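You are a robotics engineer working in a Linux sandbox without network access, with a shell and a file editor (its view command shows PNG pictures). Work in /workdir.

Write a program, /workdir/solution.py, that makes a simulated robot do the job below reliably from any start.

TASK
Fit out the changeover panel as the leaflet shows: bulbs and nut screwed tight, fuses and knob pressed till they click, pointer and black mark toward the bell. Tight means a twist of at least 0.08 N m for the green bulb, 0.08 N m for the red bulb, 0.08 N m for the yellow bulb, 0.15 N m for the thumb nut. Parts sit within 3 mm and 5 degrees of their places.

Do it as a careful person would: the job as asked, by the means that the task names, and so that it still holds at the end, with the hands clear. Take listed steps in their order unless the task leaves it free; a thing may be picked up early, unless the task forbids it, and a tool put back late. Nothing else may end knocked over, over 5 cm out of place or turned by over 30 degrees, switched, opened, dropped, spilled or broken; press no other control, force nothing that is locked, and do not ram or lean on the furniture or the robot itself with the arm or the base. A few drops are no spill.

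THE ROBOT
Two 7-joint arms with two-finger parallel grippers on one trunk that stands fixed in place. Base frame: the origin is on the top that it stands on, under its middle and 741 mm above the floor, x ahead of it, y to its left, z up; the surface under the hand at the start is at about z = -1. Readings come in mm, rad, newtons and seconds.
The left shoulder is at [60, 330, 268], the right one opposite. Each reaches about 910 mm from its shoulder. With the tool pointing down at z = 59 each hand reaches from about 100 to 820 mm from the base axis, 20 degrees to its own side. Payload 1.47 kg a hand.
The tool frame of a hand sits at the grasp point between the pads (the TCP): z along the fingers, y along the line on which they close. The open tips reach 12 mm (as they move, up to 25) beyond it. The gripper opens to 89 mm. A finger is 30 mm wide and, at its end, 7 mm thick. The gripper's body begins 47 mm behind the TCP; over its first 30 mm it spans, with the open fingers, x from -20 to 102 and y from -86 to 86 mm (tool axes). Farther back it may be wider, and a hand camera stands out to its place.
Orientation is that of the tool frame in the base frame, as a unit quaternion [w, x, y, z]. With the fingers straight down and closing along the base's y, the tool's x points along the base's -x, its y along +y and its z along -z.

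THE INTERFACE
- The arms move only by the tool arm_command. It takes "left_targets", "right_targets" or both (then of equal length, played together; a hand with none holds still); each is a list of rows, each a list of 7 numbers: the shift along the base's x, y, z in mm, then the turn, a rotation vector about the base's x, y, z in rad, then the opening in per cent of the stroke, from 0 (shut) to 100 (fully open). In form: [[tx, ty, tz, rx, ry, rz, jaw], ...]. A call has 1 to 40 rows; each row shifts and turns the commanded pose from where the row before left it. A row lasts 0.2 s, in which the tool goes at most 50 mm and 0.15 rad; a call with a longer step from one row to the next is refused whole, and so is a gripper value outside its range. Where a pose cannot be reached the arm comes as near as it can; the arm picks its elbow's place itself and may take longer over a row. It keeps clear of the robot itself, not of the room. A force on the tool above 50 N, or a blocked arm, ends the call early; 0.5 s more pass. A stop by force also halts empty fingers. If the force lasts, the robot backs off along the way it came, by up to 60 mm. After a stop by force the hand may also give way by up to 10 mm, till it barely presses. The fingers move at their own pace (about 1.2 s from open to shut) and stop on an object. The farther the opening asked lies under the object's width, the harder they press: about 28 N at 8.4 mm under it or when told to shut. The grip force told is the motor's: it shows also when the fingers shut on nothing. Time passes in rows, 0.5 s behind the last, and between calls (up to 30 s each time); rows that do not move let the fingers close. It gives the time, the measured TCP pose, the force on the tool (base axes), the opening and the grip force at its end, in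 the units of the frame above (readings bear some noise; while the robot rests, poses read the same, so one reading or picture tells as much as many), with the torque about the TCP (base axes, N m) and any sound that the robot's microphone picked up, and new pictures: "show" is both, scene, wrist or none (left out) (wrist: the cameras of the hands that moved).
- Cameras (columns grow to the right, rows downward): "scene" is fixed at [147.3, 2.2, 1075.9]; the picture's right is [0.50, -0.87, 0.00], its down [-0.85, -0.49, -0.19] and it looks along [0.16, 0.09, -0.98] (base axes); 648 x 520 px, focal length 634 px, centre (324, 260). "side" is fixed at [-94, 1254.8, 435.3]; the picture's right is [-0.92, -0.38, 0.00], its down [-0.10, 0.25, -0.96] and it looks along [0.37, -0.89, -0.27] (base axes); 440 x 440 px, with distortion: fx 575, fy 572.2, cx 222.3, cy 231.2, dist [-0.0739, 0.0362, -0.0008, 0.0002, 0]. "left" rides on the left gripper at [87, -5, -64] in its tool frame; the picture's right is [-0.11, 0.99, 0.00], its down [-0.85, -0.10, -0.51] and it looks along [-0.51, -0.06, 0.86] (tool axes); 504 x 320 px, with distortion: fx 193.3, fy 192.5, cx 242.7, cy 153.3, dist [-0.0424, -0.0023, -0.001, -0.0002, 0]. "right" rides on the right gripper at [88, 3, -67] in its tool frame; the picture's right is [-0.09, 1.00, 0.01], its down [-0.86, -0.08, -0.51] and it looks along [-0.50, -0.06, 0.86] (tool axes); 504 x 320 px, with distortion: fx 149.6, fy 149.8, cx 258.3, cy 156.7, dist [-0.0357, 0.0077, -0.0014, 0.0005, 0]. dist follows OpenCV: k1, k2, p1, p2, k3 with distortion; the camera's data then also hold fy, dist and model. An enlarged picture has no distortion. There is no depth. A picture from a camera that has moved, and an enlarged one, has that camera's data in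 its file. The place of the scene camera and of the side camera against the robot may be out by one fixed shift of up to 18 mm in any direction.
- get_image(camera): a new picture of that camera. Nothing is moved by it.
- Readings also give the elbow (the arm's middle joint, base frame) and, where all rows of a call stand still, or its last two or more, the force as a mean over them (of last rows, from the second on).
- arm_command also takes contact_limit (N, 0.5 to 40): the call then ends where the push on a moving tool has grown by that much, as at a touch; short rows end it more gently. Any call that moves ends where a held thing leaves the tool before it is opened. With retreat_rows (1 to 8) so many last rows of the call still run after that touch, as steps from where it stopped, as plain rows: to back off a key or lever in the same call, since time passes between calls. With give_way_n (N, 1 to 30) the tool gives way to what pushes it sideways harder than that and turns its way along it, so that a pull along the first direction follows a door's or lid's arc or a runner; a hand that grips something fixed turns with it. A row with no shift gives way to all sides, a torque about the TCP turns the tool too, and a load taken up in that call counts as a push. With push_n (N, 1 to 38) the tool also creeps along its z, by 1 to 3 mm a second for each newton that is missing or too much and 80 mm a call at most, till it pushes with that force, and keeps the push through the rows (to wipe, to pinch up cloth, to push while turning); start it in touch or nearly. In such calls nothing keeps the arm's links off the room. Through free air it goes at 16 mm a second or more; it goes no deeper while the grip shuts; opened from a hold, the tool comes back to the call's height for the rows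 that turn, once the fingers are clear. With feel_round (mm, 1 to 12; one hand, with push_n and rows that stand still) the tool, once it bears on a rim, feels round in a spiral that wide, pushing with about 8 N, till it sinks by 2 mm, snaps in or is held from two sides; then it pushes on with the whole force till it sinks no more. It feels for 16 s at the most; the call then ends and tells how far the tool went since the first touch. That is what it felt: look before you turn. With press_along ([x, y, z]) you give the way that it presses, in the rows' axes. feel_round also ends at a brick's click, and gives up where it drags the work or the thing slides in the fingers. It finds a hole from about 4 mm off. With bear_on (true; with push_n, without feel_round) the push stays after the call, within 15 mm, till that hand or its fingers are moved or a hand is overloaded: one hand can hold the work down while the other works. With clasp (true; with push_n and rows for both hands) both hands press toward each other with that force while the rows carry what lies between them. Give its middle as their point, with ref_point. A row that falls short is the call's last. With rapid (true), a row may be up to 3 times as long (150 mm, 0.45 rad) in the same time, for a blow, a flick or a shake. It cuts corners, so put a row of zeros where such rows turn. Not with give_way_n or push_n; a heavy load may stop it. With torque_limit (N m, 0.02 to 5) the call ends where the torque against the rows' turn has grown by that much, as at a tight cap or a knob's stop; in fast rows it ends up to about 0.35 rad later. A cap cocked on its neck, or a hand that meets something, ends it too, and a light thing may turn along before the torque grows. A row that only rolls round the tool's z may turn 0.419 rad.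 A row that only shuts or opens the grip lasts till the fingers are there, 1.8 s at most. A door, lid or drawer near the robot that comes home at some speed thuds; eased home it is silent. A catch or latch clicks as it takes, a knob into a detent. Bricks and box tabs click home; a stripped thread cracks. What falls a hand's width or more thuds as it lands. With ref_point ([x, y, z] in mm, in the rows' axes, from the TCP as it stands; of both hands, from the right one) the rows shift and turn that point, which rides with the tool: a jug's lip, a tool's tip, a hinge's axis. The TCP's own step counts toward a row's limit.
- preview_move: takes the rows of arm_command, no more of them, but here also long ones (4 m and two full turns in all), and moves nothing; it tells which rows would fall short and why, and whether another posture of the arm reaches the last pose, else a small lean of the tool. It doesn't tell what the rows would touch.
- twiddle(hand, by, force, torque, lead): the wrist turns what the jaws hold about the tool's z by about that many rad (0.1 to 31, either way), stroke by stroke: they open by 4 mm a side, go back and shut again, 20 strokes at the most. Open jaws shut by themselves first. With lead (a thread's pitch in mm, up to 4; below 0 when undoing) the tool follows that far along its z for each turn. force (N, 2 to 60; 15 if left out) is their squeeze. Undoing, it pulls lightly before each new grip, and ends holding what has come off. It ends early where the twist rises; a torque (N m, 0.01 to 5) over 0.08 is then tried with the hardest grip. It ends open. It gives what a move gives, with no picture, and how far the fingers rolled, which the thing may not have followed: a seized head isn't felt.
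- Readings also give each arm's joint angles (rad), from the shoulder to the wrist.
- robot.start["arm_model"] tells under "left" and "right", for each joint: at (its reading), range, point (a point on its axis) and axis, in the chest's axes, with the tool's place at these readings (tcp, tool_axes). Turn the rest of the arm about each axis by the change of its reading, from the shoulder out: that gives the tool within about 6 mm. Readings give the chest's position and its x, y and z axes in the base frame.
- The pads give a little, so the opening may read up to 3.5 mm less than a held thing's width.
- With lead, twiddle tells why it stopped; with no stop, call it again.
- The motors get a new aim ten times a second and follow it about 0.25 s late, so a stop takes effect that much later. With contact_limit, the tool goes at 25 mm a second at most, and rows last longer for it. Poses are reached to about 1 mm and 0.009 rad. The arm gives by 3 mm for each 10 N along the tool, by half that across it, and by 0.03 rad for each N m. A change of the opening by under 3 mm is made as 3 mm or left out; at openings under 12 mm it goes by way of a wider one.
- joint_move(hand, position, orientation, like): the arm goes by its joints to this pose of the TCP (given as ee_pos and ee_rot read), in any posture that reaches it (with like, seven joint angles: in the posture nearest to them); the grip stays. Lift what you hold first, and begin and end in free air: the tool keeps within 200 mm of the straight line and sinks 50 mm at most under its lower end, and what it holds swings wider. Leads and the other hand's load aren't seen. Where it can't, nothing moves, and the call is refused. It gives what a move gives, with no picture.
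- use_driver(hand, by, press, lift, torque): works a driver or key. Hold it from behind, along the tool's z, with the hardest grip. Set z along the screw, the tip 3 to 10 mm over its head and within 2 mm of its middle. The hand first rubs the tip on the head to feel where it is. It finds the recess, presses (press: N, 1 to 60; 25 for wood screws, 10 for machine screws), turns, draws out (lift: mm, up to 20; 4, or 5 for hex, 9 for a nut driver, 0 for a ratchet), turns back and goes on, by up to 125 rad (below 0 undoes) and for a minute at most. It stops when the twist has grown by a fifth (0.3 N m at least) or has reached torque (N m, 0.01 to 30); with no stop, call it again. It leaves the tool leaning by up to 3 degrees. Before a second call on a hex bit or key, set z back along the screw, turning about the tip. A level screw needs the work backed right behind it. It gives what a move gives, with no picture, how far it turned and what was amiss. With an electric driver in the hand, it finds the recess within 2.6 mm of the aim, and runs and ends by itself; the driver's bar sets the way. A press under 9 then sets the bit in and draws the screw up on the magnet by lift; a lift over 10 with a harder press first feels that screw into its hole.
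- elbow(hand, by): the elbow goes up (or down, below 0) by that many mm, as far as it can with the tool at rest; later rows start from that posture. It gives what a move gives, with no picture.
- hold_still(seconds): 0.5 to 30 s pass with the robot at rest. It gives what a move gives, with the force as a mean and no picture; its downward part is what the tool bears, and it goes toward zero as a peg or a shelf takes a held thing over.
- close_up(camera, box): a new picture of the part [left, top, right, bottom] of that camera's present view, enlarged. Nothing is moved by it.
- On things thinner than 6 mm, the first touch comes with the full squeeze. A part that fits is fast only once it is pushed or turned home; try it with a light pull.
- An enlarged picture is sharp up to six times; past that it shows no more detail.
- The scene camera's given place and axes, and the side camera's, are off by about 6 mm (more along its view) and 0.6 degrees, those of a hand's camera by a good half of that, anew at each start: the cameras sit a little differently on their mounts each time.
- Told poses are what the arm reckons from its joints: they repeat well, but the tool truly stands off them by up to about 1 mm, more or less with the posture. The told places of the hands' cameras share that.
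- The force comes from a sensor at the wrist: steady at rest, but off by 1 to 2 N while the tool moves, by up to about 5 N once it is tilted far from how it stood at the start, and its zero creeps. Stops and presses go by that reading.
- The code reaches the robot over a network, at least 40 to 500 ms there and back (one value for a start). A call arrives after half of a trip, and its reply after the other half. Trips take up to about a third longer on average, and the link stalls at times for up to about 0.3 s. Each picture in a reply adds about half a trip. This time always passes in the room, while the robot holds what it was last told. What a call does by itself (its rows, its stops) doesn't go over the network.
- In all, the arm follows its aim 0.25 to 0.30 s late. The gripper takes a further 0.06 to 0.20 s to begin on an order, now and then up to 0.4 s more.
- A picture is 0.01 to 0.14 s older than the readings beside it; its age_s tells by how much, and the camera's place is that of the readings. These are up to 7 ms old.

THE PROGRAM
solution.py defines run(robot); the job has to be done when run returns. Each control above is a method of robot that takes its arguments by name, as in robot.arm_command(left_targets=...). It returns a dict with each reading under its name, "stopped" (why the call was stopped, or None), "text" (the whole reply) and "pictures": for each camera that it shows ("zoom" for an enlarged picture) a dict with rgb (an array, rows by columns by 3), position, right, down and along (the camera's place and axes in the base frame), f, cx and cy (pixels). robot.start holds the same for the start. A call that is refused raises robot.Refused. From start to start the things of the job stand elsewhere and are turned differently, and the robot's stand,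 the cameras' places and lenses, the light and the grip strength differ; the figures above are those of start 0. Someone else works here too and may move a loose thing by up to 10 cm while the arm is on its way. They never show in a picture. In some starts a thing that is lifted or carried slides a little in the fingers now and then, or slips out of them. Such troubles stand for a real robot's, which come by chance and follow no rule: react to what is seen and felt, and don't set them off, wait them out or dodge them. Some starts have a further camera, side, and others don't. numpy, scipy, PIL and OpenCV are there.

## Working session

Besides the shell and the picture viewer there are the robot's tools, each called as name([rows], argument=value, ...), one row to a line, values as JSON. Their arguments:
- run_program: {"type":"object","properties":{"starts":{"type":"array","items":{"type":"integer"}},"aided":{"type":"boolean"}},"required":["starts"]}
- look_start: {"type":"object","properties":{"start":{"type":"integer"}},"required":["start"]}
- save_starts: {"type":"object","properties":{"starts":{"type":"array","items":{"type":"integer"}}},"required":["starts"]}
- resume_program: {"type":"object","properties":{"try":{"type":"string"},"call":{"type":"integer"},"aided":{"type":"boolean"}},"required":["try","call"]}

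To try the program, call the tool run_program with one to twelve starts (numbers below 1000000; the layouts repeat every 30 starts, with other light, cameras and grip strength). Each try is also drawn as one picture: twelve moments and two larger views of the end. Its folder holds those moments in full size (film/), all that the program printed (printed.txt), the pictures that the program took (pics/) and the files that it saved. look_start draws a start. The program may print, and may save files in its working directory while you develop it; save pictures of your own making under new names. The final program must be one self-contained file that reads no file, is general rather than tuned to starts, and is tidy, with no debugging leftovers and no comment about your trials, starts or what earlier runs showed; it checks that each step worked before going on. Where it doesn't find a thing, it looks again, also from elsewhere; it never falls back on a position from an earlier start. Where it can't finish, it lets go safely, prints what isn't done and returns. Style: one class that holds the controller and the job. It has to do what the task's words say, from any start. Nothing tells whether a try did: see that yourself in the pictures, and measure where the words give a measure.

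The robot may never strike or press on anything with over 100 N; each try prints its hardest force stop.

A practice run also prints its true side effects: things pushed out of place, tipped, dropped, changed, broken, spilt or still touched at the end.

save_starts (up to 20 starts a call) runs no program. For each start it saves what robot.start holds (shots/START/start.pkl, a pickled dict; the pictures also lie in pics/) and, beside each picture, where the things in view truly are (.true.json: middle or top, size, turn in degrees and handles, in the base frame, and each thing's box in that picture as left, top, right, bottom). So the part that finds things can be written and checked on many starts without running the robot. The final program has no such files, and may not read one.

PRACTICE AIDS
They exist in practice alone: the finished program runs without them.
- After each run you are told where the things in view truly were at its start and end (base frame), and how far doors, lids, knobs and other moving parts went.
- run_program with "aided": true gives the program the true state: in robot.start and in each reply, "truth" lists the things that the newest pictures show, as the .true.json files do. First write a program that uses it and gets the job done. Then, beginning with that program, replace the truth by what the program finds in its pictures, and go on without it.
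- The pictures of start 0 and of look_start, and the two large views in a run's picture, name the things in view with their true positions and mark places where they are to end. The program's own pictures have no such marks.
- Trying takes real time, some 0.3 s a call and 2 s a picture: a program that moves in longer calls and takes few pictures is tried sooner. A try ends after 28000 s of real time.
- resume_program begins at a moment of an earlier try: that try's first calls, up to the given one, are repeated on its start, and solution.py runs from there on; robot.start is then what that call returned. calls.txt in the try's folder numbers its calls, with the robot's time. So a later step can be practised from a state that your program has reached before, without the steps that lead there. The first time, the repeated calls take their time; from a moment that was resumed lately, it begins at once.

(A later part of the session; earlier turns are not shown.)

View /workdir/runs/044_start24/film.png

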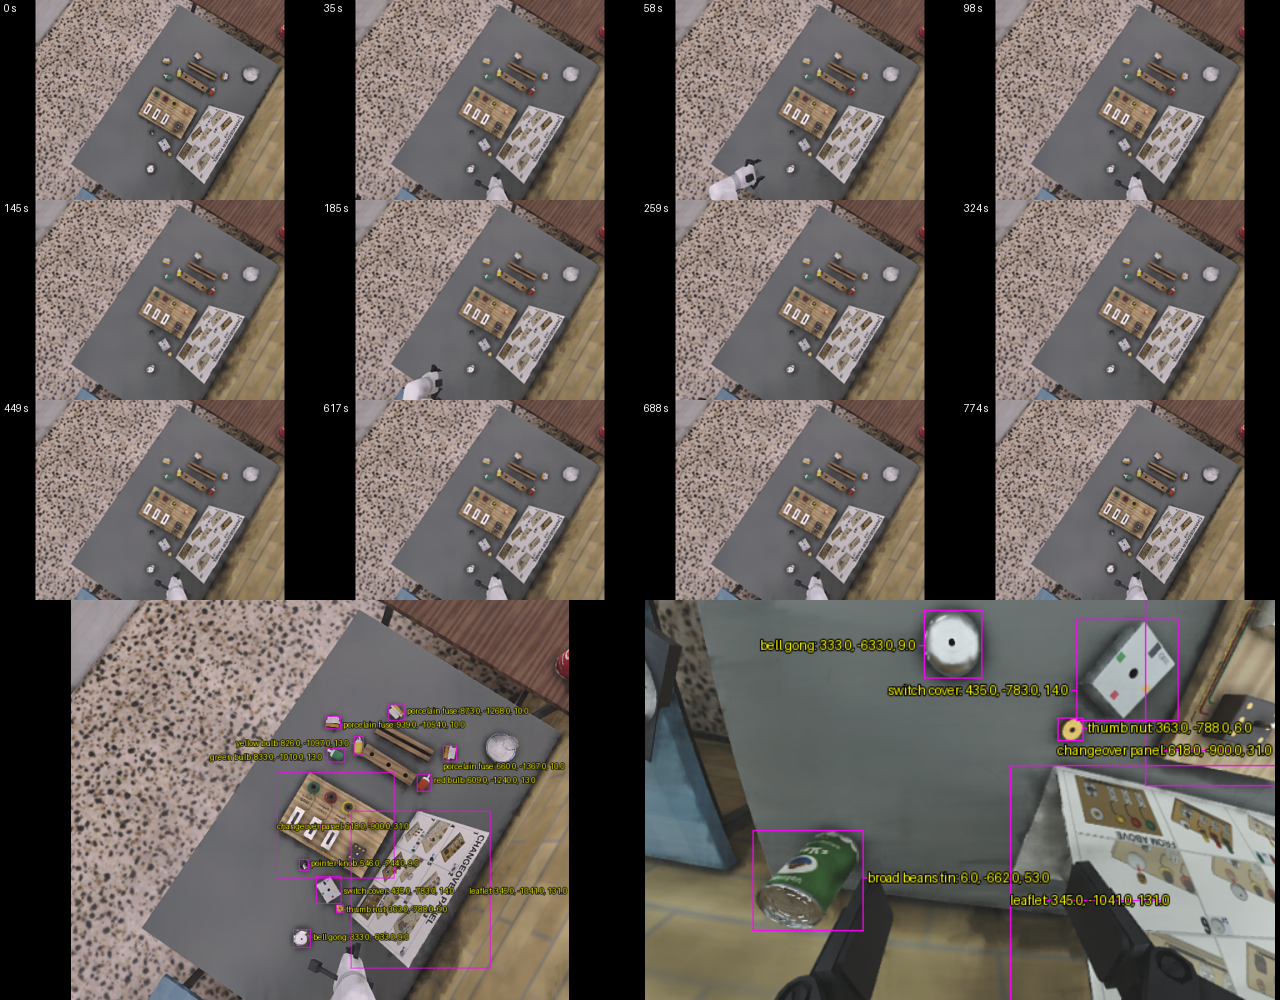

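save_starts(starts=[20,21,22,23,24,25,26,27,28,29,54,58,84,114])

```text
shots/20: start.pkl, pics/000_scene.true.json, pics/000_right.true.json, pics/000_left.true.json, pics/000_side.true.json
shots/21: start.pkl, pics/000_scene.true.json, pics/000_right.true.json, pics/000_left.true.json, pics/000_side.true.json
shots/22: start.pkl, pics/000_scene.true.json, pics/000_right.true.json, pics/000_left.true.json, pics/000_side.true.json
shots/23: start.pkl, pics/000_scene.true.json, pics/000_right.true.json, pics/000_left.true.json, pics/000_side.true.json
shots/24: start.pkl, pics/000_scene.true.json, pics/000_right.true.json, pics/000_left.true.json, pics/000_side.true.json
shots/25: start.pkl, pics/000_scene.true.json, pics/000_right.true.json, pics/000_left.true.json, pics/000_side.true.json
shots/26: start.pkl, pics/000_scene.true.json, pics/000_right.true.json, pics/000_left.true.json, pics/000_side.true.json
shots/27: start.pkl, pics/000_scene.true.json, pics/000_right.true.json, pics/000_left.true.json, pics/000_side.true.json
shots/28: start.pkl, pics/000_scene.true.json, pics/000_right.true.json, pics/000_left.true.json, pics/000_side.true.json
shots/29: start.pkl, pics/000_scene.true.json, pics/000_right.true.json, pics/000_left.true.json, pics/000_side.true.json
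shots/54: start.pkl, pics/000_scene.true.json, pics/000_right.true.json, pics/000_left.true.json, pics/000_side.true.json
shots/58: start.pkl, pics/000_scene.true.json, pics/000_right.true.json, pics/000_left.true.json, pics/000_side.true.json
shots/84: start.pkl, pics/000_scene.true.json, pics/000_right.true.json, pics/000_left.true.json, pics/000_side.true.json
shots/114: start.pkl, pics/000_scene.true.json, pics/000_right.true.json, pics/000_left.true.json, pics/000_side.true.json
```

look_start(start=24)

```text
time: 0.0
left_ee_pos: [458.5, -61.5, 253.0]
left_ee_rot: [-0.001, -0.001, 1.0, 0.0]
left_force: [0.0, 0.0, 0.0]
left_ft_torque: [0.0, 0.0, 0.0]
left_grip_width: 88.8
left_finger_force: 0.0
left_joint angles: [0.641, 0.29, 0.159, 1.604, -0.047, 1.251, -2.332]
left_elbow: [161.9, 243.9, 533.7]
right_ee_pos: [69.0, -730.2, 322.5]
right_ee_rot: [0.0, -0.001, 1.0, 0.0]
right_force: [0.0, 0.0, 0.0]
right_ft_torque: [0.0, 0.0, 0.0]
right_grip_width: 88.8
right_finger_force: 0.0
right_joint angles: [-1.513, -0.269, -0.03, 2.047, -0.007, 1.363, 1.599]
right_elbow: [56.9, -303.0, 563.9]
chest position: [-0.0, -0.1, 267.9]
chest axes: [[1.0, 0.0001, 0.0], [-0.0001, 1.0, 0.0], [0.0, 0.0, 1.0]]
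pictures: runs/046_start24/pics/000_scene.png, runs/046_start24/pics/000_right.png, runs/046_start24/pics/000_left.png, runs/046_start24/pics/000_side.png
```

```bash
cd /workdir && cat runs/044_start24/printed.txt; head -30 runs/044_start24/calls.txt | cut -c1-220; cat src/a_head.py src/f_look.py
```

```text
finding the panel: the hands' cameras do not find the panel
finding the panel: it is nowhere to be seen
finding the panel: the hands' cameras do not find the panel
finding the panel: it is nowhere to be seen
finding the panel: it is nowhere to be seen
finding the panel: the hands' cameras do not find the panel
finding the panel: the hands' cameras do not find the panel
finding the panel: the hands' cameras do not find the panel
Not done: finding the panel, fuse, fuse, fuse, cover, knob, gong, nut, green bulb, red bulb, yellow bulb, the final check
1 2.9 s joint_move
2 5.8 s joint_move
3 6.6 s arm_command
4 11.3 s joint_move
5 12.1 s arm_command
6 12.2 s close_up
7 12.3 s close_up
8 12.4 s close_up
9 12.6 s close_up
10 12.7 s close_up
11 12.8 s close_up
12 12.9 s close_up
13 13.1 s close_up
14 13.2 s close_up
15 17.8 s arm_command
16 20.6 s joint_move
17 23.0 s joint_move
18 24.6 s joint_move
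19 25.4 s arm_command
20 25.5 s close_up
21 27.7 s arm_command
22 28.8 s arm_command
23 33.7 s joint_move
24 34.5 s arm_command
25 34.6 s close_up
26 37.5 s joint_move
27 38.3 s arm_command
28 38.3 s close_up
29 41.7 s arm_command
30 42.8 s arm_command
"""Fits out the changeover panel with two arms, in the order of its leaflet.

Lengths are in mm, angles in rad unless a name says degrees, and a pose is a 4 x 4 matrix.
The functions model the kit, the cameras and the arms; the class Fitter does the job.
"""
import contextlib
import copy
import itertools
import re
from types import SimpleNamespace

import cv2
import numpy as np
from scipy import ndimage
from scipy.sparse.csgraph import dijkstra
from scipy.spatial import ConvexHull
from scipy.spatial.transform import Rotation

# ---------------------------------------------------------------- poses

X, Y, Z = np.eye(3)
DOWN = np.diag([-1.0, 1.0, -1.0, 1.0])


def shift(*offset):
    pose = np.eye(4)
    pose[:3, 3] = offset
    return pose


def spin(vector):
    pose = np.eye(4)
    pose[:3, :3] = cv2.Rodrigues(np.array(vector, float))[0]
    return pose


def turn(axis, degrees):
    return spin(axis * np.radians(degrees))


def inverse(pose):
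    back = np.eye(4)
    back[:3, :3] = pose[:3, :3].T
    back[:3, 3] = -pose[:3, :3].T @ pose[:3, 3]
    return back


def apply(pose, points):
    return np.asarray(points, float) @ pose[:3, :3].T + pose[:3, 3]


def nudged(pose, step):
    """The pose shifted by step[:3] and turned about its own origin by step[3:], in outer axes."""
    moved = spin(step[3:6]) @ pose
    moved[:3, 3] = pose[:3, 3] + step[:3]
    return moved


def step_to(start, goal):
    """The step that nudges start into goal."""
    rotation = Rotation.from_matrix(goal[:3, :3] @ start[:3, :3].T).as_rotvec()
    return np.r_[goal[:3, 3] - start[:3, 3], rotation]


def norm(vectors):
    return np.linalg.norm(vectors, axis=-1)


def heading(vector):
    return np.degrees(np.arctan2(vector[1], vector[0]))


def degrees_between(a, b):
    return np.degrees(np.arccos(np.clip(np.dot(a, b) / norm(a) / norm(b), -1, 1)))


def raised(pose, height):
    return shift(0, 0, height) @ pose


# ---------------------------------------------------------------- shapes

def box(width, length, bottom, top, x=0.0, y=0.0, rounding=0.0):
    """Corner points of a box, or of a flat rectangle where bottom and top agree."""
    half = np.array([width, length, top - bottom]) / 2
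    signs = np.array(list(itertools.product((-1, 1), repeat=3)))
    bulges = np.array(list(itertools.product((0, 1), repeat=3))[1:], float)
    bulges *= rounding / norm(bulges)[:, None]
    points = (signs[:, None] * (half - rounding + bulges)).reshape(-1, 3)
    return (points if rounding else points[::len(bulges)]) + [x, y, (top + bottom) / 2]


def lathe(*profile, x=0.0, y=0.0, sides=32):
    """Points of a round body from its (radius, height) pairs; one pair makes a flat disc."""
    angles = np.arange(sides) * 2 * np.pi / sides
    return np.vstack([np.c_[x + r * np.cos(angles), y + r * np.sin(angles), np.full(sides, z)]
                      for r, z in profile])


def hull_planes(points):
    """Rows [normal, offset] of a convex body's faces; a point inside gives values below zero."""
    return np.unique(ConvexHull(points).equations.round(3), axis=0)


def shape(solids, marks=(), hidden=(), is_black=False):
    """A model made of convex solids, flat marks on them, and solids that only hide things."""
    pieces = [*solids, *marks]
    ends = np.cumsum([len(piece) for piece in pieces])
    return SimpleNamespace(points=np.vstack(pieces), spans=list(zip([0, *ends], ends)),
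                           solids=[*solids, *hidden], is_black=is_black,
                           hulls=[hull_planes(solid) for solid in (*solids, *hidden)])

    # ------------------------------------------------------------ looking

    def camera(self, name):
        return self.carrier(name) @ self.mounts[name]

    def screens(self, camera):
        solids = hand_screens(self.width(camera)) if camera in HANDS else []
        return [apply(inverse(self.mounts[camera]), solid) for solid in solids]

    def look(self, camera, points, margin=10.0):
        """An enlarged view that takes in the points and margin mm around them."""
        lens, pose = self.lenses[camera], self.camera(camera)
        size = np.array(lens["rgb"].shape[1::-1])
        local = apply(inverse(pose), np.atleast_2d(points))
        depth = np.maximum(local[:, 2:], 20.0)
        pixels = [lens["cx"], lens["cy"]] + lens["f"] * local[:, :2] / depth
        low, high = (pixels - margin * lens["f"] / depth).min(0), (pixels + margin * lens["f"] / depth).max(0)
        half = size / 2 * np.clip(((high - low) / size).max(), 1 / 6, 1)
        middle = np.clip((low + high) / 2, half, size - half)
        frame = np.rint(np.r_[middle - half, middle + half]).astype(int).tolist()
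        picture = self.robot.close_up(camera=camera, box=frame)["pictures"]["zoom"]
        return make_view(picture, pose, self.screens(camera))

    def overview(self, camera):
        """A camera's whole view in fine detail, blended from nine enlarged pictures."""
        lens, zoom = self.lenses[camera], 2.6
        size = np.array(lens["rgb"].shape[1::-1])
        whole = {"f": zoom * lens["f"], "cx": zoom * lens["cx"], "cy": zoom * lens["cy"]}
        total = 0
        for corner in itertools.product((0, 0.5, 1), repeat=2):
            low = np.array(corner) * size * (1 - 1 / zoom)
            frame = np.rint(np.r_[low, low + size / zoom]).astype(int).tolist()
            tile = self.robot.close_up(camera=camera, box=frame)["pictures"]["zoom"]
            scale = whole["f"] / tile["f"]
            offset = [whole[key] - 0.5 - scale * (tile[key] - 0.5) for key in ("cx", "cy")]
            fade = np.outer(*(np.bartlett(count + 2)[1:-1] for count in tile["rgb"].shape[:2]))
            layers = np.dstack([tile["rgb"] * fade[..., None], fade]).astype(np.float32)
            total = total + cv2.warpAffine(layers, np.c_[scale * np.eye(2), offset],
                                           tuple((zoom * size).astype(int)))
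        whole["rgb"] = total[..., :3] / (total[..., 3:] + 1e-9)
        return make_view(whole, self.camera(camera), self.screens(camera))

    def viewpoints(self, hand, target, distance, tilts):
        """Tool poses from which the hand's camera faces the target, with their postures and costs."""
        mount = self.mounts[hand]
        aim = shift(*-apply(mount, [0, -0.15 * distance, distance]))
        poses = np.array([shift(*target) @ turn(Z, yaw) @ turn(Y, tilt) @ DOWN @ aim
                          for tilt in tilts for yaw in range(0, 360, 20)])
        postures, costs = self.postures(hand, poses, STROKE)
        costs += 3 * (gaps(self.tall(), np.linspace(target, (poses @ mount)[:, :3, 3], 16)[3:]).min(0) < 20)
        return poses, postures, np.where(self.hand_room(poses, STROKE, self.obstacles()) > 30, costs, np.inf)

    def views_around(self, hand, target, distance, margin, count, tilts=(-10, 15, 45)):
        """Views of a target from a hand's camera, each from the side that differs most from those before."""
        poses, postures, costs = self.viewpoints(hand, target, distance, tilts)
        costs += min(self.setbacks, 3) * self.chance.uniform(0, 0.3, len(costs))
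        eyes = (poses @ self.mounts[hand])[:, :3, 3]
        novelty = 1.6 - np.abs(poses[:, 2, 0] - 0.3)
        views = []
        self.set_jaws(hand, STROKE)
        for _ in range(count + 4):
            choice = np.argmax(3 * novelty - costs - 0.1 * norm(postures - self.joints(hand)))
            if len(views) < count and costs[choice] < np.inf and self.travel(hand, postures[choice]):
                turns = np.array([norm(step_to(pose, poses[choice])[3:]) for pose in poses])
                change = np.minimum(turns, 1.6) / 2 + norm(eyes - eyes[choice]) / distance
                novelty = np.minimum(novelty, change) if views else change
                views.append(self.look(hand, target, margin))
            costs[choice] = np.inf
        return views

    def screened(self, view, subject=None):
        """The view, told that the panel and the parts, all but its subject, may stand in its way."""
        things = [(part.kind, part.pose) for part in self.parts if part is not subject]
        things += [("panel", self.fixtures["panel"])] * (subject != "panel")
        view = copy.copy(view)
        view.screens = view.screens + [hull_planes(apply(inverse(view.pose) @ pose, solid))
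                                       for kind, pose in things for solid in SHAPES[kind].solids]
        return view

    def find_panel(self, view, spot=(340, 0), radius=380):
        """Seeks the panel within radius of a spot on the table; gives its pose, or None."""
        for _, pose in search(SHAPES["panel"], stances("panel"), view, np.r_[spot, self.table], radius, 4, 3):
            pose, match = fit_pose(SHAPES["panel"], pose, [view], [20, 20, 25, 0.012, 0.012, 0.1],
                                   (12, 12, 8, 6, 4, 3, 2, 1.5, 1))
            LOG("calib", match, pose[:3, 3], heading(pose[:, 0]))
            if match > 0.62:
                return pose
        return None

    def seek_panel(self):
        """Seeks the panel from high up with the hands' cameras; gives its pose."""
        for y, hand in itertools.product((0, 150, -150), HANDS):
            for view in self.views_around(hand, np.array([330, y, self.table]), 380, 300, 1):
                pose = self.find_panel(view)
                if pose is not None:
                    return pose
        raise RuntimeError("it is nowhere to be seen")

    def find_tall(self, kind, view, spot, extent, step):
        """Notes where a tall thing stands, if the view shows it within extent (x and y) of a spot."""
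        spots = spot + np.mgrid[-extent[0]:extent[0] + 1:step, -extent[1]:extent[1] + 1:step, :1].reshape(3, -1).T
        found = [hit for one in spots for hit in search(SHAPES[kind], stances(kind), view, one, 0.7 * step, 4)]
        score, pose = max(found, key=lambda hit: hit[0])
        pose, match = fit_pose(SHAPES[kind], pose, [view], [20, 20, 0, 0, 0, 0.1], (12, 8, 6, 4, 3, 2))
        LOG("tall", kind, score, match, pose[:3, 3], heading(pose[:, 0]))
        DRAW("tall", view, (kind, pose))
        if score + match > 0.8:
            self.fixtures[kind] = pose

    def find_leaflet(self, view):
        self.find_tall("leaflet", view, np.array([630, 0, self.table]), (50, 400), 100)

    def find_clutter(self, view):
        """Finds what stands on either side of the leaflet, with a hand's camera where the view fails."""
        leaflet = self.fixtures.get("leaflet", shift(640, 0, self.table) @ turn(Z, -90))
        for kind, hand in zip(CLUTTER, HANDS):
            spot = apply(leaflet, [-500 * self.arms[hand].side, 40, 0])
            self.find_tall(kind, view, spot, (150, 150), 50)
            if kind not in self.fixtures:
                for nearer in self.views_around(hand, spot, 420, 200, 1):
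                    self.find_tall(kind, nearer, spot, (150, 150), 25)

    def calibrate(self):
        """Finds the panel's pose, the table's height and how the hands' cameras truly sit."""
        shots = []
        for hand, (count, tilts) in itertools.product(HANDS, ((3, (-10, 15)), (2, (35, 45)))):
            for view in self.views_around(hand, middle_of("panel", self.fixtures["panel"]), 270, 105, count, tilts):
                seen = self.find_panel(view, self.fixtures["panel"][:2, 3], 120)
                if seen is not None:
                    self.fixtures["panel"] = shift(*seen[:3, 3]) @ turn(Z, heading(seen[:, 0]))
                    tool = view.pose @ inverse(self.mounts[hand])
                    shots.append(SimpleNamespace(hand=hand, tool=tool, view=view, seen=seen))
        if any(sum(shot.hand == hand for shot in shots) < 3 for hand in HANDS):
            raise RuntimeError("the hands' cameras do not find the panel")
        panel = self.fixtures["panel"]

        def unpack(steps):
            steps = steps.reshape(-1, 6)
            mounts = {hand: nudged(self.mounts[hand], step) for hand, step in zip(HANDS, steps[1:])}
            return nudged(panel, steps[0]), mounts, steps[3:]

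        def sightings(steps):
            pose, mounts, play = unpack(steps)
            return [(SHAPES["panel"], inverse(nudged(shot.tool, step) @ mounts[shot.hand]) @ pose, shot.view)
                    for shot, step in zip(shots, play)]

        # At first the arms' play takes all the blame, so that each view starts on its own edges.
        guess = [np.zeros(6)] * 3 + [step_to(shot.tool, panel @ inverse(shot.seen) @ shot.tool) for shot in shots]
        spread = [20, 20, 20, 0, 0, 0.03] + ([4] * 3 + [0.008] * 3) * 2 + ([0.3] * 3 + [0.001] * 3) * len(shots)
        steps, matches = adjust(sightings, spread, (2, 2, 1.5, 1, 1, 0.7), guess=np.ravel(guess))
        LOG("calibrated", steps.reshape(-1, 6) * [1, 1, 1, 1e3, 1e3, 1e3], np.array(matches))
        if min(matches) < 0.6:
            raise RuntimeError("the views of the panel disagree")
        self.fixtures["panel"], mounts, _ = unpack(steps)
        self.table = self.fixtures["panel"][2, 3]
        self.mounts.update(mounts)
```

View /workdir/runs/046_start24/pics/000_scene.png

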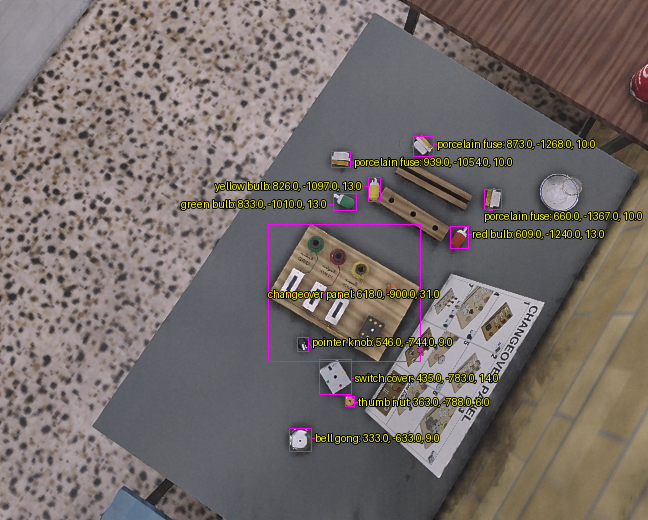

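View /workdir/runs/046_start24/pics/000_side.png

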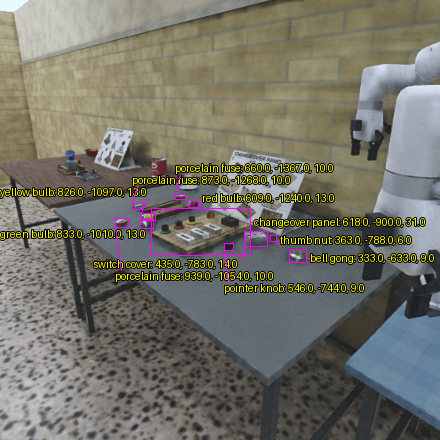

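```bash
cd /workdir && cat > /tmp/a.py <<'E'
import json,pickle,numpy as np
for s in (24,54,84,114,28,58):
    d=pickle.load(open(f'shots/{s}/start.pkl','rb'))
    print(s, d['left_ee_pos'], d['right_ee_pos'], {k:np.round(v['position']) for k,v in d['pictures'].items()})
    seen={}
    for c in d['pictures']:
        t=json.load(open(f'shots/{s}/pics/000_{c}.true.json'))
        for th in (t if isinstance(t,list) else t['things']):
            seen[(th['name'],str(th.get('middle') or th.get('top')))]=th
    for k,th in seen.items():
        m=np.array(th.get('middle') or th.get('top'))
        print('   ',th['name'],m,th.get('size'),th.get('turn'),' dist R %.0f L %.0f'%(np.hypot(*(m[:2]-[60,-330])),np.hypot(*(m[:2]-[60,330]))))
E
python3 /tmp/a.py; cat src/g_plan.py
```

```text
24 [458.5, -61.5, 253.0] [69.0, -730.2, 322.5] {'scene': array([ 584., -820., 1299.]), 'right': array([ -19., -735.,  386.]), 'left': array([370., -67., 317.]), 'side': array([789., 299., 523.])}
    # ------------------------------------------------------------ keeping track of things

    def missing(self):
        """Kind and colour of each thing whose whereabouts are unknown."""
        wanted = [(place.kind, place.colour) for place in SEATS] + [(kind, None) for kind in BLOCKS]
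        for part in self.parts:
            wanted.remove((part.kind, part.colour))
        return wanted

    def loose(self, place):
        return [part for part in self.parts
                if (part.kind, part.colour) == (place.kind, place.colour) and part.seat is None]

    def seated(self, place):
        return [part for part in self.parts if part.seat is place]

    def lacks(self, place):
        return not self.loose(place) + self.seated(place)

    def forget(self, part):
        self.parts = [other for other in self.parts if other is not part]
        self.last_seen = middle_of(part.kind, part.pose)

    def move_panel(self, pose):
        for part in self.parts:
            if part.seat is not None:
                part.pose = pose @ inverse(self.fixtures["panel"]) @ part.pose
        self.fixtures["panel"] = pose

    def take_note(self, things):
        """Adds those of the things that are missing and stand where nothing else does."""
        for thing in things:
            if ((thing.kind, thing.colour) in self.missing()
                    and gaps(self.obstacles(), middle_of(thing.kind, thing.pose)) > 4):
                LOG("found", thing.kind, thing.colour, thing.worth, middle_of(thing.kind, thing.pose))
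                self.parts.append(thing)

    def take_stock(self, view, spots, radius):
        """Takes note of the missing things that the view shows around the spots; gives the doubtful ones."""
        for count in (3, 12):
            found = [thing for kind in sorted({kind for kind, _ in self.missing()}) for spot in spots
                     for thing in detect(kind, view, np.r_[spot[:2], self.table], radius, count, self.obstacles())]
            found.sort(key=worth_of, reverse=True)
            self.take_note(thing for thing in found if thing.worth > 1.1)
        return [thing for thing in found if 0.6 < thing.worth <= 1.1]

    def changes(self, view):
        """Spots where the scene differs from how it first looked, and no known part accounts for that."""
        kernel = np.ones((7, 7), np.uint8)
        lighter = view.tone - cv2.dilate(self.backdrop.tone, kernel)
        darker = cv2.erode(self.backdrop.tone, kernel) - view.tone
        changed = ((lighter > 0.22) | (darker > 0.11)).any(2).astype(np.float32)  # a lifted shadow is no change
        for kind, pose in self.backdrop.things + [(part.kind, part.pose) for part in self.parts]:
            if kind in GRIPS:
                ring = cv2.convexHull(pixels_of(view, apply(pose, SHAPES[kind].points)).astype(np.int32))
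                cv2.fillConvexPoly(changed, ring, 0)
                cv2.polylines(changed, [ring], True, 0, 16)
        spots = np.stack(np.meshgrid(np.arange(-60, 760, 5), np.arange(-760, 760, 5), self.table + 20), -1)[:, :, 0]
        weight = sample(cv2.GaussianBlur(changed, (0, 0), 12), pixels_of(view, spots))
        peaks = (weight == ndimage.maximum_filter(weight, 15)) & (weight > 0.12)
        spots, weight = spots[peaks], weight[peaks]
        if self.last_seen is not None:
            weight /= 1 + (norm((spots - self.last_seen)[:, :2]) / 200) ** 2
        return [spot for spot in spots[np.argsort(-weight)[:20]] if self.in_sight(view, spot[None])]

    def in_sight(self, view, points):
        """Which points the view takes in, with no arm and nothing tall before them."""
        eye = view.pose[:3, 3]
        local = apply(inverse(view.pose), points)
        clear = in_picture(view, project(view, local), 20) & ~behind(view.screens, np.zeros(3), local, -3.0)
        rays = points[:, None] + np.linspace(0.02, 0.75, 30)[:, None] * (eye - points)[:, None]
        clear &= gaps(self.tall(), rays).min(1) > 15
        for hand in HANDS:
            centres, radii, _ = self.arm_balls(hand, self.joints(hand), STROKE)
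            for centre, radius in zip(centres[0], radii):
                if norm(centre - eye) > 200:
                    clear &= norm(rays - centre).min(1) > radius + 25
        return clear

    def survey(self, view=None):
        """Finds the panel and the loose things anew with the scene camera; hidden ones are kept in mind."""
        if view is None:
            self.park()
            view = self.overview("scene")
            panel = self.find_panel(view)
            if panel is not None and norm(step_to(panel, self.fixtures["panel"]) * [1, 1, 0, 0, 0, 150]) > 3:
                self.move_panel(shift(*panel[:2, 3], self.table) @ turn(Z, heading(panel[:, 0])))
        before = [part for part in self.parts if part.seat is None]
        self.parts = [part for part in self.parts if part.seat is not None]
        for part in before:
            part.is_examined = False
        self.take_note(part for part in before
                       if fit_pose(SHAPES[part.kind], part.pose, [view], [2, 2, 0, 0, 0, 0], (3, 2, 1))[1] > 0.72)
        self.doubtful = self.take_stock(view, list(itertools.product((130, 480), (-540, -180, 180, 540))), 190)
        self.take_note(part for part in before if not self.in_sight(view, part.pose[None, :3, 3]))
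        spots = np.array([(x, y, self.table + 10) for x in range(-40, 621, 30) for y in range(-630, 631, 30)])
        self.unsearched = spots[gaps(self.tall(), spots) > 15]
        self.in_shadow = ~self.in_sight(view, self.unsearched)
        view.things = [(part.kind, part.pose) for part in self.parts]
        self.backdrop = self.backdrop or view
        self.leads = self.changes(view)[:3]
        LOG("leads", np.array(self.leads).round().tolist(), self.missing())
        DRAW("survey", view, *[(part.kind, part.pose) for part in self.parts])

    def examine(self, place, spot):
        """Looks at a spot from three sides, and takes note of the place's part if it rests there in any way."""
        home = self.fixtures["panel"] @ place.poses[0]
        core = apply(home, [0, 0, 3])
        obstacles = [one for one in self.obstacles() if gaps([one], np.array([core, core + 9 * Z])).min() > 0]
        heights = [0]
        if gaps(obstacles, np.r_[spot[:2], self.table + 15]) < 30:
            heights.append(BOARD_TOP)
        if norm((spot - core)[:2]) < 40:
            heights.append(place.poses[0][2, 3] + place.rest)
        floors = [np.r_[spot[:2], self.table + height] for height in heights]
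        target = floors[-1] + 10 * Z
        hand = max(HANDS, key=lambda hand: np.exp(-self.viewpoints(hand, target, 210, (-10, 15, 45))[2]).sum())
        views = [self.screened(view) for view in self.views_around(hand, target, 210, 55, 3)]
        part = locate(place.kind, place.colour, views, floors, obstacles) if views else None
        [DRAW(f"examine{k}", view, *[(part.kind, part.pose)] * bool(part)) for k, view in enumerate(views) if part]
        if part is None or part.worth < 0.5 + 0.2 / len(views):
            return
        LOG("examined", part.kind, part.worth, middle_of(part.kind, part.pose), tilt_of(part.pose))
        part.is_examined = True
        self.parts.append(part)
        offset = (part.pose - home)[:3, 3]
        if (norm(offset[:2]) < 2.5 and -3 < offset[2] < place.rest + 3
                and skew(part.kind, part.pose, self.home_of(place, part.pose)) < 4 + place.rest):
            part.seat = place

    def seek(self, place):
        """Seeks a place's part with the hands' cameras: where the scene camera hints at it, then all over."""
        alike = [part for part in self.doubtful if (part.kind, part.colour) == (place.kind, place.colour)][:2]
        hints = [middle_of(part.kind, part.pose) for part in alike]
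        spots = hints[:sum(part.worth > 0.9 for part in alike)] + self.leads + hints
        spots += [self.last_seen] * (self.last_seen is not None)
        for k, spot in enumerate(spots):
            if self.lacks(place) and all(norm((spot - other)[:2]) > 20 for other in spots[:k]):
                LOG("examine", spot)
                self.examine(place, spot)
        for _ in range(12):
            if self.lacks(place) and len(self.unsearched):
                self.search_on(place)
        if self.lacks(place):
            raise RuntimeError("it is nowhere to be seen")

    def search_on(self, place):
        """Looks with a hand's camera at the likeliest stretch of the table that is still unsearched."""
        spots = self.unsearched
        odds = (0.05 + self.in_shadow) * np.exp(-norm((spots[:, :2] - [300, 0]) / [260, 500]) ** 4)
        if self.last_seen is not None:
            odds += np.exp(-(norm(spots[:, :2] - self.last_seen[:2]) / 120) ** 2)
        spot = spots[np.argmax(np.exp(-(norm(spots[:, None] - spots) / 100) ** 2) @ odds)]
        choices = [(cost + abs(pose[2, 0] - 0.35), hand, posture) for hand in HANDS for distance in (250, 320)
                   for pose, posture, cost in zip(*self.viewpoints(hand, spot, distance, (-20, 0, 20, 45)))]
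        cost, hand, posture = min(choices, key=lambda choice: choice[0])
        done = norm(spots - spot) < (45 if cost < np.inf else 100)
        LOG("search", spot, hand, cost, self.missing())
        if cost < np.inf and self.travel(hand, posture):
            self.set_jaws(hand, STROKE)
            view = self.look(hand, spot, 130)
            hints = [part for part in self.take_stock(view, [spot], 150)
                     if (part.kind, part.colour) == (place.kind, place.colour)]
            DRAW("search", view, *[(part.kind, part.pose) for part in self.parts])
            done |= self.in_sight(view, spots) & (np.abs(spots - spot).max(1) < 140)
            if hints and self.lacks(place):
                self.examine(place, middle_of(place.kind, hints[0].pose))
        self.unsearched, self.in_shadow = spots[~done], self.in_shadow[~done]

    # ------------------------------------------------------------ planning a carry

    def body_cost(self, poses, opening, obstacles):
        """Grows as the hand comes near to things on its way down to each pose; its tips count only at the top."""
        balls = hand_balls(opening)
        body = balls[balls[:, 3] > 7]
        stages = ((0, body), (HOVER / 2, body), (HOVER, balls))
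        centres = np.concatenate([carried(above(poses, lift), some) for lift, some in stages], 1)
        radii = np.concatenate([some[:, 3] for _, some in stages])
        room = (np.minimum(gaps(obstacles, centres), centres[..., 2] - self.table) - radii).min(1)
        return np.where(room > 2, np.exp(-np.abs(room) / 8), np.inf)

    def best_pinch(self, way, attitude, ends, obstacles):
        """Cost, opening and tool pose of the best pinch in one attitude, for a grip's frame at both its ends."""
        poses, costs = pinches(way, attitude)
        corners = box(30, way.width + 14, *[tip_reach(way.width)] * 2)
        floor = self.table + 2 + 0.4 * min(self.setbacks, 3)
        clear = np.all([carried(end @ poses, corners)[..., 2].min(1) > floor for end in ends], 0)
        poses, costs, best = poses[clear], costs[clear], (np.inf, None, None)
        for gap in (9, 5, 2.5) if clear.any() else ():
            opening = min(way.width + 2 * gap, STROKE)
            room = np.min([tip_room(ends[0] @ poses, opening, obstacles),
                           tip_room(ends[0] @ poses, way.width, obstacles),
                           tip_room(ends[1] @ poses, way.width + 4, obstacles)], 0)
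            total = costs + np.where(room > 1, 2 * np.exp(-room / 2), np.inf) + 2 * np.exp(-gap / 2)
            if beside_foot(ends[0]):
                total += guard_cost(ends[0] @ poses, opening) / 2
                if total.min() > 12:
                    continue
                total += self.body_cost(ends[0] @ poses, opening, obstacles) / 2
            if total.min() < best[0]:
                best = total.min(), opening, poses[total.argmin()]
            if best[0] < costs.min() + 0.2:
                break
        return best

    def holds(self, kind, start, goal, obstacles):
        """For each attitude of the hand that suits both poses of a part, the best pinch."""
        found = []
        stride = 5 if degrees_between(start[2, :3], goal[2, :3]) > 30 or beside_foot(start) else 15
        for way in GRIPS[kind]:
            for tilt, frame in itertools.product(range(-180, 180, stride), way.frames):
                attitude = turn(Y, tilt) @ DOWN
                ends = np.array([start, goal]) @ frame
                leans = np.degrees(np.arccos(np.clip(-(ends @ attitude)[:, 2, 2], -1, 1)))
                if leans.max() > 66 or np.abs(ends[:, 2, 1]).max() > 0.4:
                    continue
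                cost, opening, pose = self.best_pinch(way, attitude, ends, obstacles)
                if cost < np.inf:
                    cost += np.square(leans / 80).sum() + 3 * np.abs(ends[:, 2, 1]).sum()
                    found.append(SimpleNamespace(pose=frame @ pose, width=way.width, opening=opening, cost=cost))
        return found

    def reach_costs(self, hand, holds, poses, obstacles):
        """What it costs to have each hold (rows) on a part at each of its poses (columns)."""
        tools = np.array([poses @ hold.pose for hold in holds])
        costs = np.array([self.body_cost(row, hold.opening, obstacles) for hold, row in zip(holds, tools)])
        openings = np.array([[hold.opening] for hold in holds])
        for opening in np.unique(openings):
            free = (costs < np.inf) & (openings == opening)
            if free.any():
                costs[free] += self.postures(hand, tools[free], opening, HOVER)[1]
        return costs

    def carries(self, part, starts, goals):
        """For each goal pose, the best hand and hold that take the part there from one of the starts."""
        obstacles = self.obstacles([part])
        holds = self.holds(part.kind, starts[0], goals[0], obstacles)
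        best = [SimpleNamespace(part=part, goal=goal, hand=None, cost=np.inf, is_last=False) for goal in goals]
        for hand in HANDS if holds else ():
            taking = self.reach_costs(hand, holds, starts, obstacles).min(1) + [hold.cost for hold in holds]
            order = [k for k in np.argsort(taking)[:max(10, 60 // len(goals))] if taking[k] < np.inf]
            if order:
                costs = taking[order, None] + self.reach_costs(hand, [holds[k] for k in order], goals, obstacles)
                for carry, column in zip(best, costs.T):
                    if column.min() < carry.cost:
                        carry.cost, carry.hand, carry.hold = column.min(), hand, holds[order[column.argmin()]]
        return best

    def free_spots(self, part):
        """Roomy spots that are easy to reach, near the part, and amid things, so surely on the table."""
        spots = np.array([(x, y, self.table) for x in range(150, 561, 20) for y in range(-620, 621, 20)])
        things = [*self.backdrop.things, *self.fixtures.items()]
        bounds = hull_planes(np.vstack([apply(pose, SHAPES[kind].points) for kind, pose in things])[:, :2])
        spots = spots[(spots[:, :2] @ bounds[:, :2].T + bounds[:, 2]).max(1) < 0]
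        room = gaps(self.obstacles([part]), spots + 5 * Z, 90)
        reach = np.min([np.abs(norm((spots - arm.shoulder)[:, :2]) - 420) for arm in self.arms.values()], 0)
        merit = room - 0.15 * reach - 0.1 * norm(spots - part.pose[:3, 3])
        merit[room < min(55, room.max())] = -np.inf
        chosen = []
        while len(chosen) < 6 and merit.max() > -np.inf:
            chosen.append(spots[merit.argmax()])
            merit[norm(spots - chosen[-1]) < 130] = -np.inf
        return chosen

    def staging(self, part, goals):
        """The best carry of a part to a free spot of the table, from where it is easily taken to a goal."""
        stops = np.array([shift(*spot) @ pose for spot in self.free_spots(part)
                          for pose in lying(part.kind, stances(part.kind)[0], range(0, 360, 30))])
        firsts = self.carries(part, part.pose[None], stops)
        for first, second in zip(firsts, self.carries(part, goals[::1 + len(goals) // 20], stops)):
            first.cost = 0.5 * first.cost + second.cost + 0.7 + norm((first.goal - part.pose)[:3, 3]) / 600
        return min(firsts, key=cost_of)

    def tipping(self, part):
        """The carry that leaves a fallen part leaning least, so that it comes to rest more upright."""
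        spots = self.free_spots(part)[:3]
        is_gong = part.kind == "gong"  # it cannot rest on its side, and is turned over in one go
        for tilt, height in ((20, 0), (45, 0), (55, 0), *[(55, 60), (60, 50)] * is_gong, (90, 0)):
            stops = [np.array([shift(*spot) @ raised(pose, height) for spot in spots
                               for pose in lying(part.kind, turn(axis, tilt), range(0, 360, 30))])
                     for axis in lathe((1, 0), sides=8 if is_gong else 4)]
            best = min((carry for goals in stops for carry in self.carries(part, part.pose[None], goals)),
                       key=lambda carry: carry.cost + self.chance.uniform(0, 1))
            if best.cost < np.inf:
                break
        return best

    def plan(self, place):
        """The next carry for a place: of a part right there, or first to a handier pose on the table."""
        goals = self.fixtures["panel"] @ place.poses
        parts = self.loose(place)
        best = min((carry for part in parts for carry in self.carries(part, part.pose[None], goals)), key=cost_of)
        best.is_last = True
        if place.kind in MARKED and tilt_of(best.part.pose) > 45:
            best.cost = np.inf
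        if best.cost > (3.5 if place.kind == "fuse" else 2.5):
            best = min([best, *(self.staging(part, goals) for part in parts)], key=cost_of)
        return best if best.cost < np.inf else self.tipping(parts[0])
Traceback (most recent call last):
  File "/tmp/a.py", line 12, in <module>
    print('   ',th['name'],m,th.get('size'),th.get('turn'),' dist R %.0f L %.0f'%(np.hypot(*(m[:2]-[60,-330])),np.hypot(*(m[:2]-[60,330]))))
                                                                                             ~^^^^
IndexError: too many indices for array: array is 0-dimensional, but 1 were indexed
```

```bash
cd /workdir && head -c 700 shots/24/pics/000_scene.true.json; echo; cat dev/lib.py; cat > /tmp/a.py <<'E'
import json,pickle,numpy as np
for s in (24,54,84,114,28,58):
    d=pickle.load(open(f'shots/{s}/start.pkl','rb'))
    print(s, d['left_ee_pos'], d['right_ee_pos'], {k:np.round(v['position']).tolist() for k,v in d['pictures'].items()})
E
python3 /tmp/a.py
```

```text
{"time_s": 0.0, "things": [{"name": "changeover panel", "centre": [618.0, -900.0, 31.0], "size": [330.0, 220.0, 65.0], "yaw": -147.0, "tilt": 0, "foot_top_z": [-1.0, 64.0], "box": [268, 224, 420, 361]}, {"name": "switch cover", "centre": [435.0, -783.0, 14.0], "size": [54.0, 66.0, 30.0], "yaw": -85.0, "tilt": 0, "foot_top_z": [-1.0, 29.0], "box": [319, 359, 351, 394]}, {"name": "bell gong", "centre": [333.0, -633.0, 9.0], "size": [56.0, 56.0, 20.0], "yaw": -69.0, "tilt": 0, "foot_top_z": [-1.0, 19.0], "box": [289, 428, 311, 451]}, {"name": "green bulb", "centre": [833.0, -1010.0, 13.0], "size": [28.0, 28.0, 61.0], "yaw": -70.0, "tilt": 90, "foot_top_z": [-1.0, 27.0], "box": [333, 193, 356, 2
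import traceback,glob,pickle,json,time,sys
from PIL import Image
_src=''.join(open(_f).read() for _f in sorted(glob.glob('/workdir/src/*.py'))); open('/tmp/all.py','w').write(_src); exec(compile(_src,'/tmp/all.py','exec'))
np.set_printoptions(precision=2,suppress=True,linewidth=200)
def shot(s): return pickle.load(open(f'/workdir/shots/{s}/start.pkl','rb'))
def truth(s):
    T={}
    for f in glob.glob(f'/workdir/shots/{s}/pics/*.true.json'):
        for t in json.load(open(f))['things']: T[(t['name'],tuple(t['centre']))]=t
    return list(T.values())
def dots(im,px,col=(255,0,255),k=1,r=12):
    for p in px: cv2.circle(im,tuple(int(round(16*(k*a+(k-1)/2))) for a in p),r,col,-1,cv2.LINE_AA,4)
    return im
def montage(ims,cols,out):
    ims=list(ims); ims=[cv2.resize(i,ims[0].shape[1::-1]) for i in ims]
    while len(ims)%cols: ims.append(np.zeros_like(ims[0]))
    Image.fromarray(np.vstack([np.hstack(ims[i:i+cols]) for i in range(0,len(ims),cols)])).save(out)
def LOG(*a): print(*a)
KN={'porcelain fuse':'fuse','switch cover':'cover','bell gong':'gong','pointer knob':'knob','thumb nut':'nut','green bulb':'bulb','red bulb':'bulb','yellow bulb':'bulb','bulb block':'bulb block','grooved block':'grooved block'}
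def world(s):
    "an offline Fitter that knows the truth of start s"
    f=Fitter(SimpleNamespace(start=shot(s))); T=truth(s)
    tp=[t for t in T if 'panel' in t['name']][0]; f.table=tz=tp['foot_top_z'][0]
    f.fixtures['panel']=shift(*tp['centre'][:2],tz)@turn(Z,tp['yaw'])
    for t in T:
        at=shift(*t['centre'][:2],tz); k=KN.get(t['name'])
        if 'leaf' in t['name']: f.fixtures['leaflet']=at@turn(Z,t['yaw'])@shift(0,-20,0)
        if 'glass' in t['name']: f.fixtures['tea glass']=at
        if k:
            p=at@lying(k,turn(Y,-t['tilt']),[t['yaw']+180])[0] if k in('fuse','bulb') else at@turn(Z,t['yaw'])
            f.parts.append(new_part(k,t['name'].split()[0] if k=='bulb' else None,p,1))
    f.backdrop=SimpleNamespace(things=[(p.kind,p.pose) for p in f.parts]); f.fixtures.setdefault('tin',f.fixtures['leaflet']@shift(490,50,0)); f.fixtures.setdefault('tea glass',f.fixtures['leaflet']@shift(-490,50,0))
    return f
def wview(fn):
    rgb,pose,f,c,sc,th=pickle.load(open(fn,'rb')); v=make_view(dict(rgb=rgb,f=f,cx=c[0]+.5,cy=c[1]+.5),pose); v.screens=sc; v.own_screens=min(5,len(sc)); return v,th
def drawn(v,*things,k=1.5):
    im=cv2.resize(v.rgb.astype(np.uint8),None,fx=k,fy=k,interpolation=cv2.INTER_CUBIC)
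    for kind,pose in things: dots(im,outline(SHAPES[kind] if isinstance(kind,str) else kind,inverse(v.pose)@pose,v,5).pixels,k=k,r=10)
    return im
def DRAW(*a): pass
def saved(run,n):
    s=int(run.split('start')[1]); f=Fitter(SimpleNamespace(start=shot(s if glob.glob(f"/workdir/shots/{s}") else s%20 if s%30>19 else s%30))); vars(f).update(pickle.load(open(f'/workdir/runs/{run}/st{n}.pkl','rb')))
    f.backdrop=SimpleNamespace(things=wview(sorted(glob.glob(f'/workdir/runs/{run}/w*survey.pkl'))[0])[1])
    f.state=dict(f.state); f.state['right_joint angles']=f.state['left_joint angles']=PARKED
    for p in f.parts:
        if p.seat: p.seat=[s for s in SEATS if np.allclose(s.poses[0],p.seat.poses[0])][0]
    return f
def scatter(x,y,c=None,title='',size=(480,360)):
    W,H=size; im=np.full((H,W,3),255,np.uint8); x=np.asarray(x,float); y=np.asarray(y,float)
    def sc(v,a,b,V): return a+(b-a)*(v-V.min())/(np.ptp(V)+1e-9)
    for V,ax in ((x,0),(y,1)):
        st=10**np.floor(np.log10(np.ptp(V)/2.5+1e-9)); st*=[1,2,5][int(np.searchsorted([8,16],np.ptp(V)/st))]
        for t in np.arange(np.ceil(V.min()/st)*st,V.max(),st):
            p=int(sc(t,40,W-10,V) if ax==0 else sc(t,H-20,20,V))
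            cv2.line(im,*(((p,20),(p,H-20)) if ax==0 else ((40,p),(W-10,p))),(220,220,220)); cv2.putText(im,f'{t:g}',(p-10,H-5) if ax==0 else (2,p+4),0,.4,(0,0,0))
    col=np.zeros((len(x),3)) if c is None else cv2.applyColorMap(sc(np.asarray(c,float),0,255,np.asarray(c,float)).astype(np.uint8)[:,None],cv2.COLORMAP_JET)[:,0,::-1]
    for a,b,k in zip(sc(x,40,W-10,x),sc(y,H-20,20,y),col): cv2.circle(im,(int(a),int(b)),3,tuple(map(int,k)),-1)
    cv2.putText(im,title,(45,14),0,.45,(0,0,0)); return im
24 [458.5, -61.5, 253.0] [69.0, -730.2, 322.5] {'scene': [584.0, -820.0, 1299.0], 'right': [-19.0, -735.0, 386.0], 'left': [370.0, -67.0, 317.0], 'side': [789.0, 299.0, 523.0]}
54 [383.1, 80.6, 320.1] [423.3, -348.8, 244.9] {'scene': [-159.0, 117.0, 1070.0], 'right': [335.0, -344.0, 312.0], 'left': [300.0, 84.0, 382.0], 'side': [262.0, 866.0, 374.0]}
84 [388.0, 52.8, 296.3] [376.0, -270.9, 304.1] {'scene': [-163.0, 71.0, 1080.0], 'right': [286.0, -265.0, 372.0], 'left': [295.0, 46.0, 362.0], 'side': [742.0, 671.0, 337.0]}
114 [383.4, 81.1, 291.8] [470.3, -436.3, 257.2] {'scene': [330.0, 157.0, 1082.0], 'right': [384.0, -437.0, 322.0], 'left': [287.0, 79.0, 360.0], 'side': [95.0, 1141.0, 611.0]}
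28 [370.2, 127.0, 340.9] [410.8, -211.9, 258.1] {'scene': [-20.0, 19.0, 1022.0], 'right': [317.0, -212.0, 325.0], 'left': [283.0, 129.0, 408.0], 'side': [369.0, -914.0, 430.0]}
58 [373.8, 115.0, 336.7] [417.4, -198.8, 299.8] {'scene': [71.0, -51.0, 1054.0], 'right': [328.0, -197.0, 366.0], 'left': [288.0, 115.0, 402.0], 'side': [159.0, -889.0, 505.0]}
```

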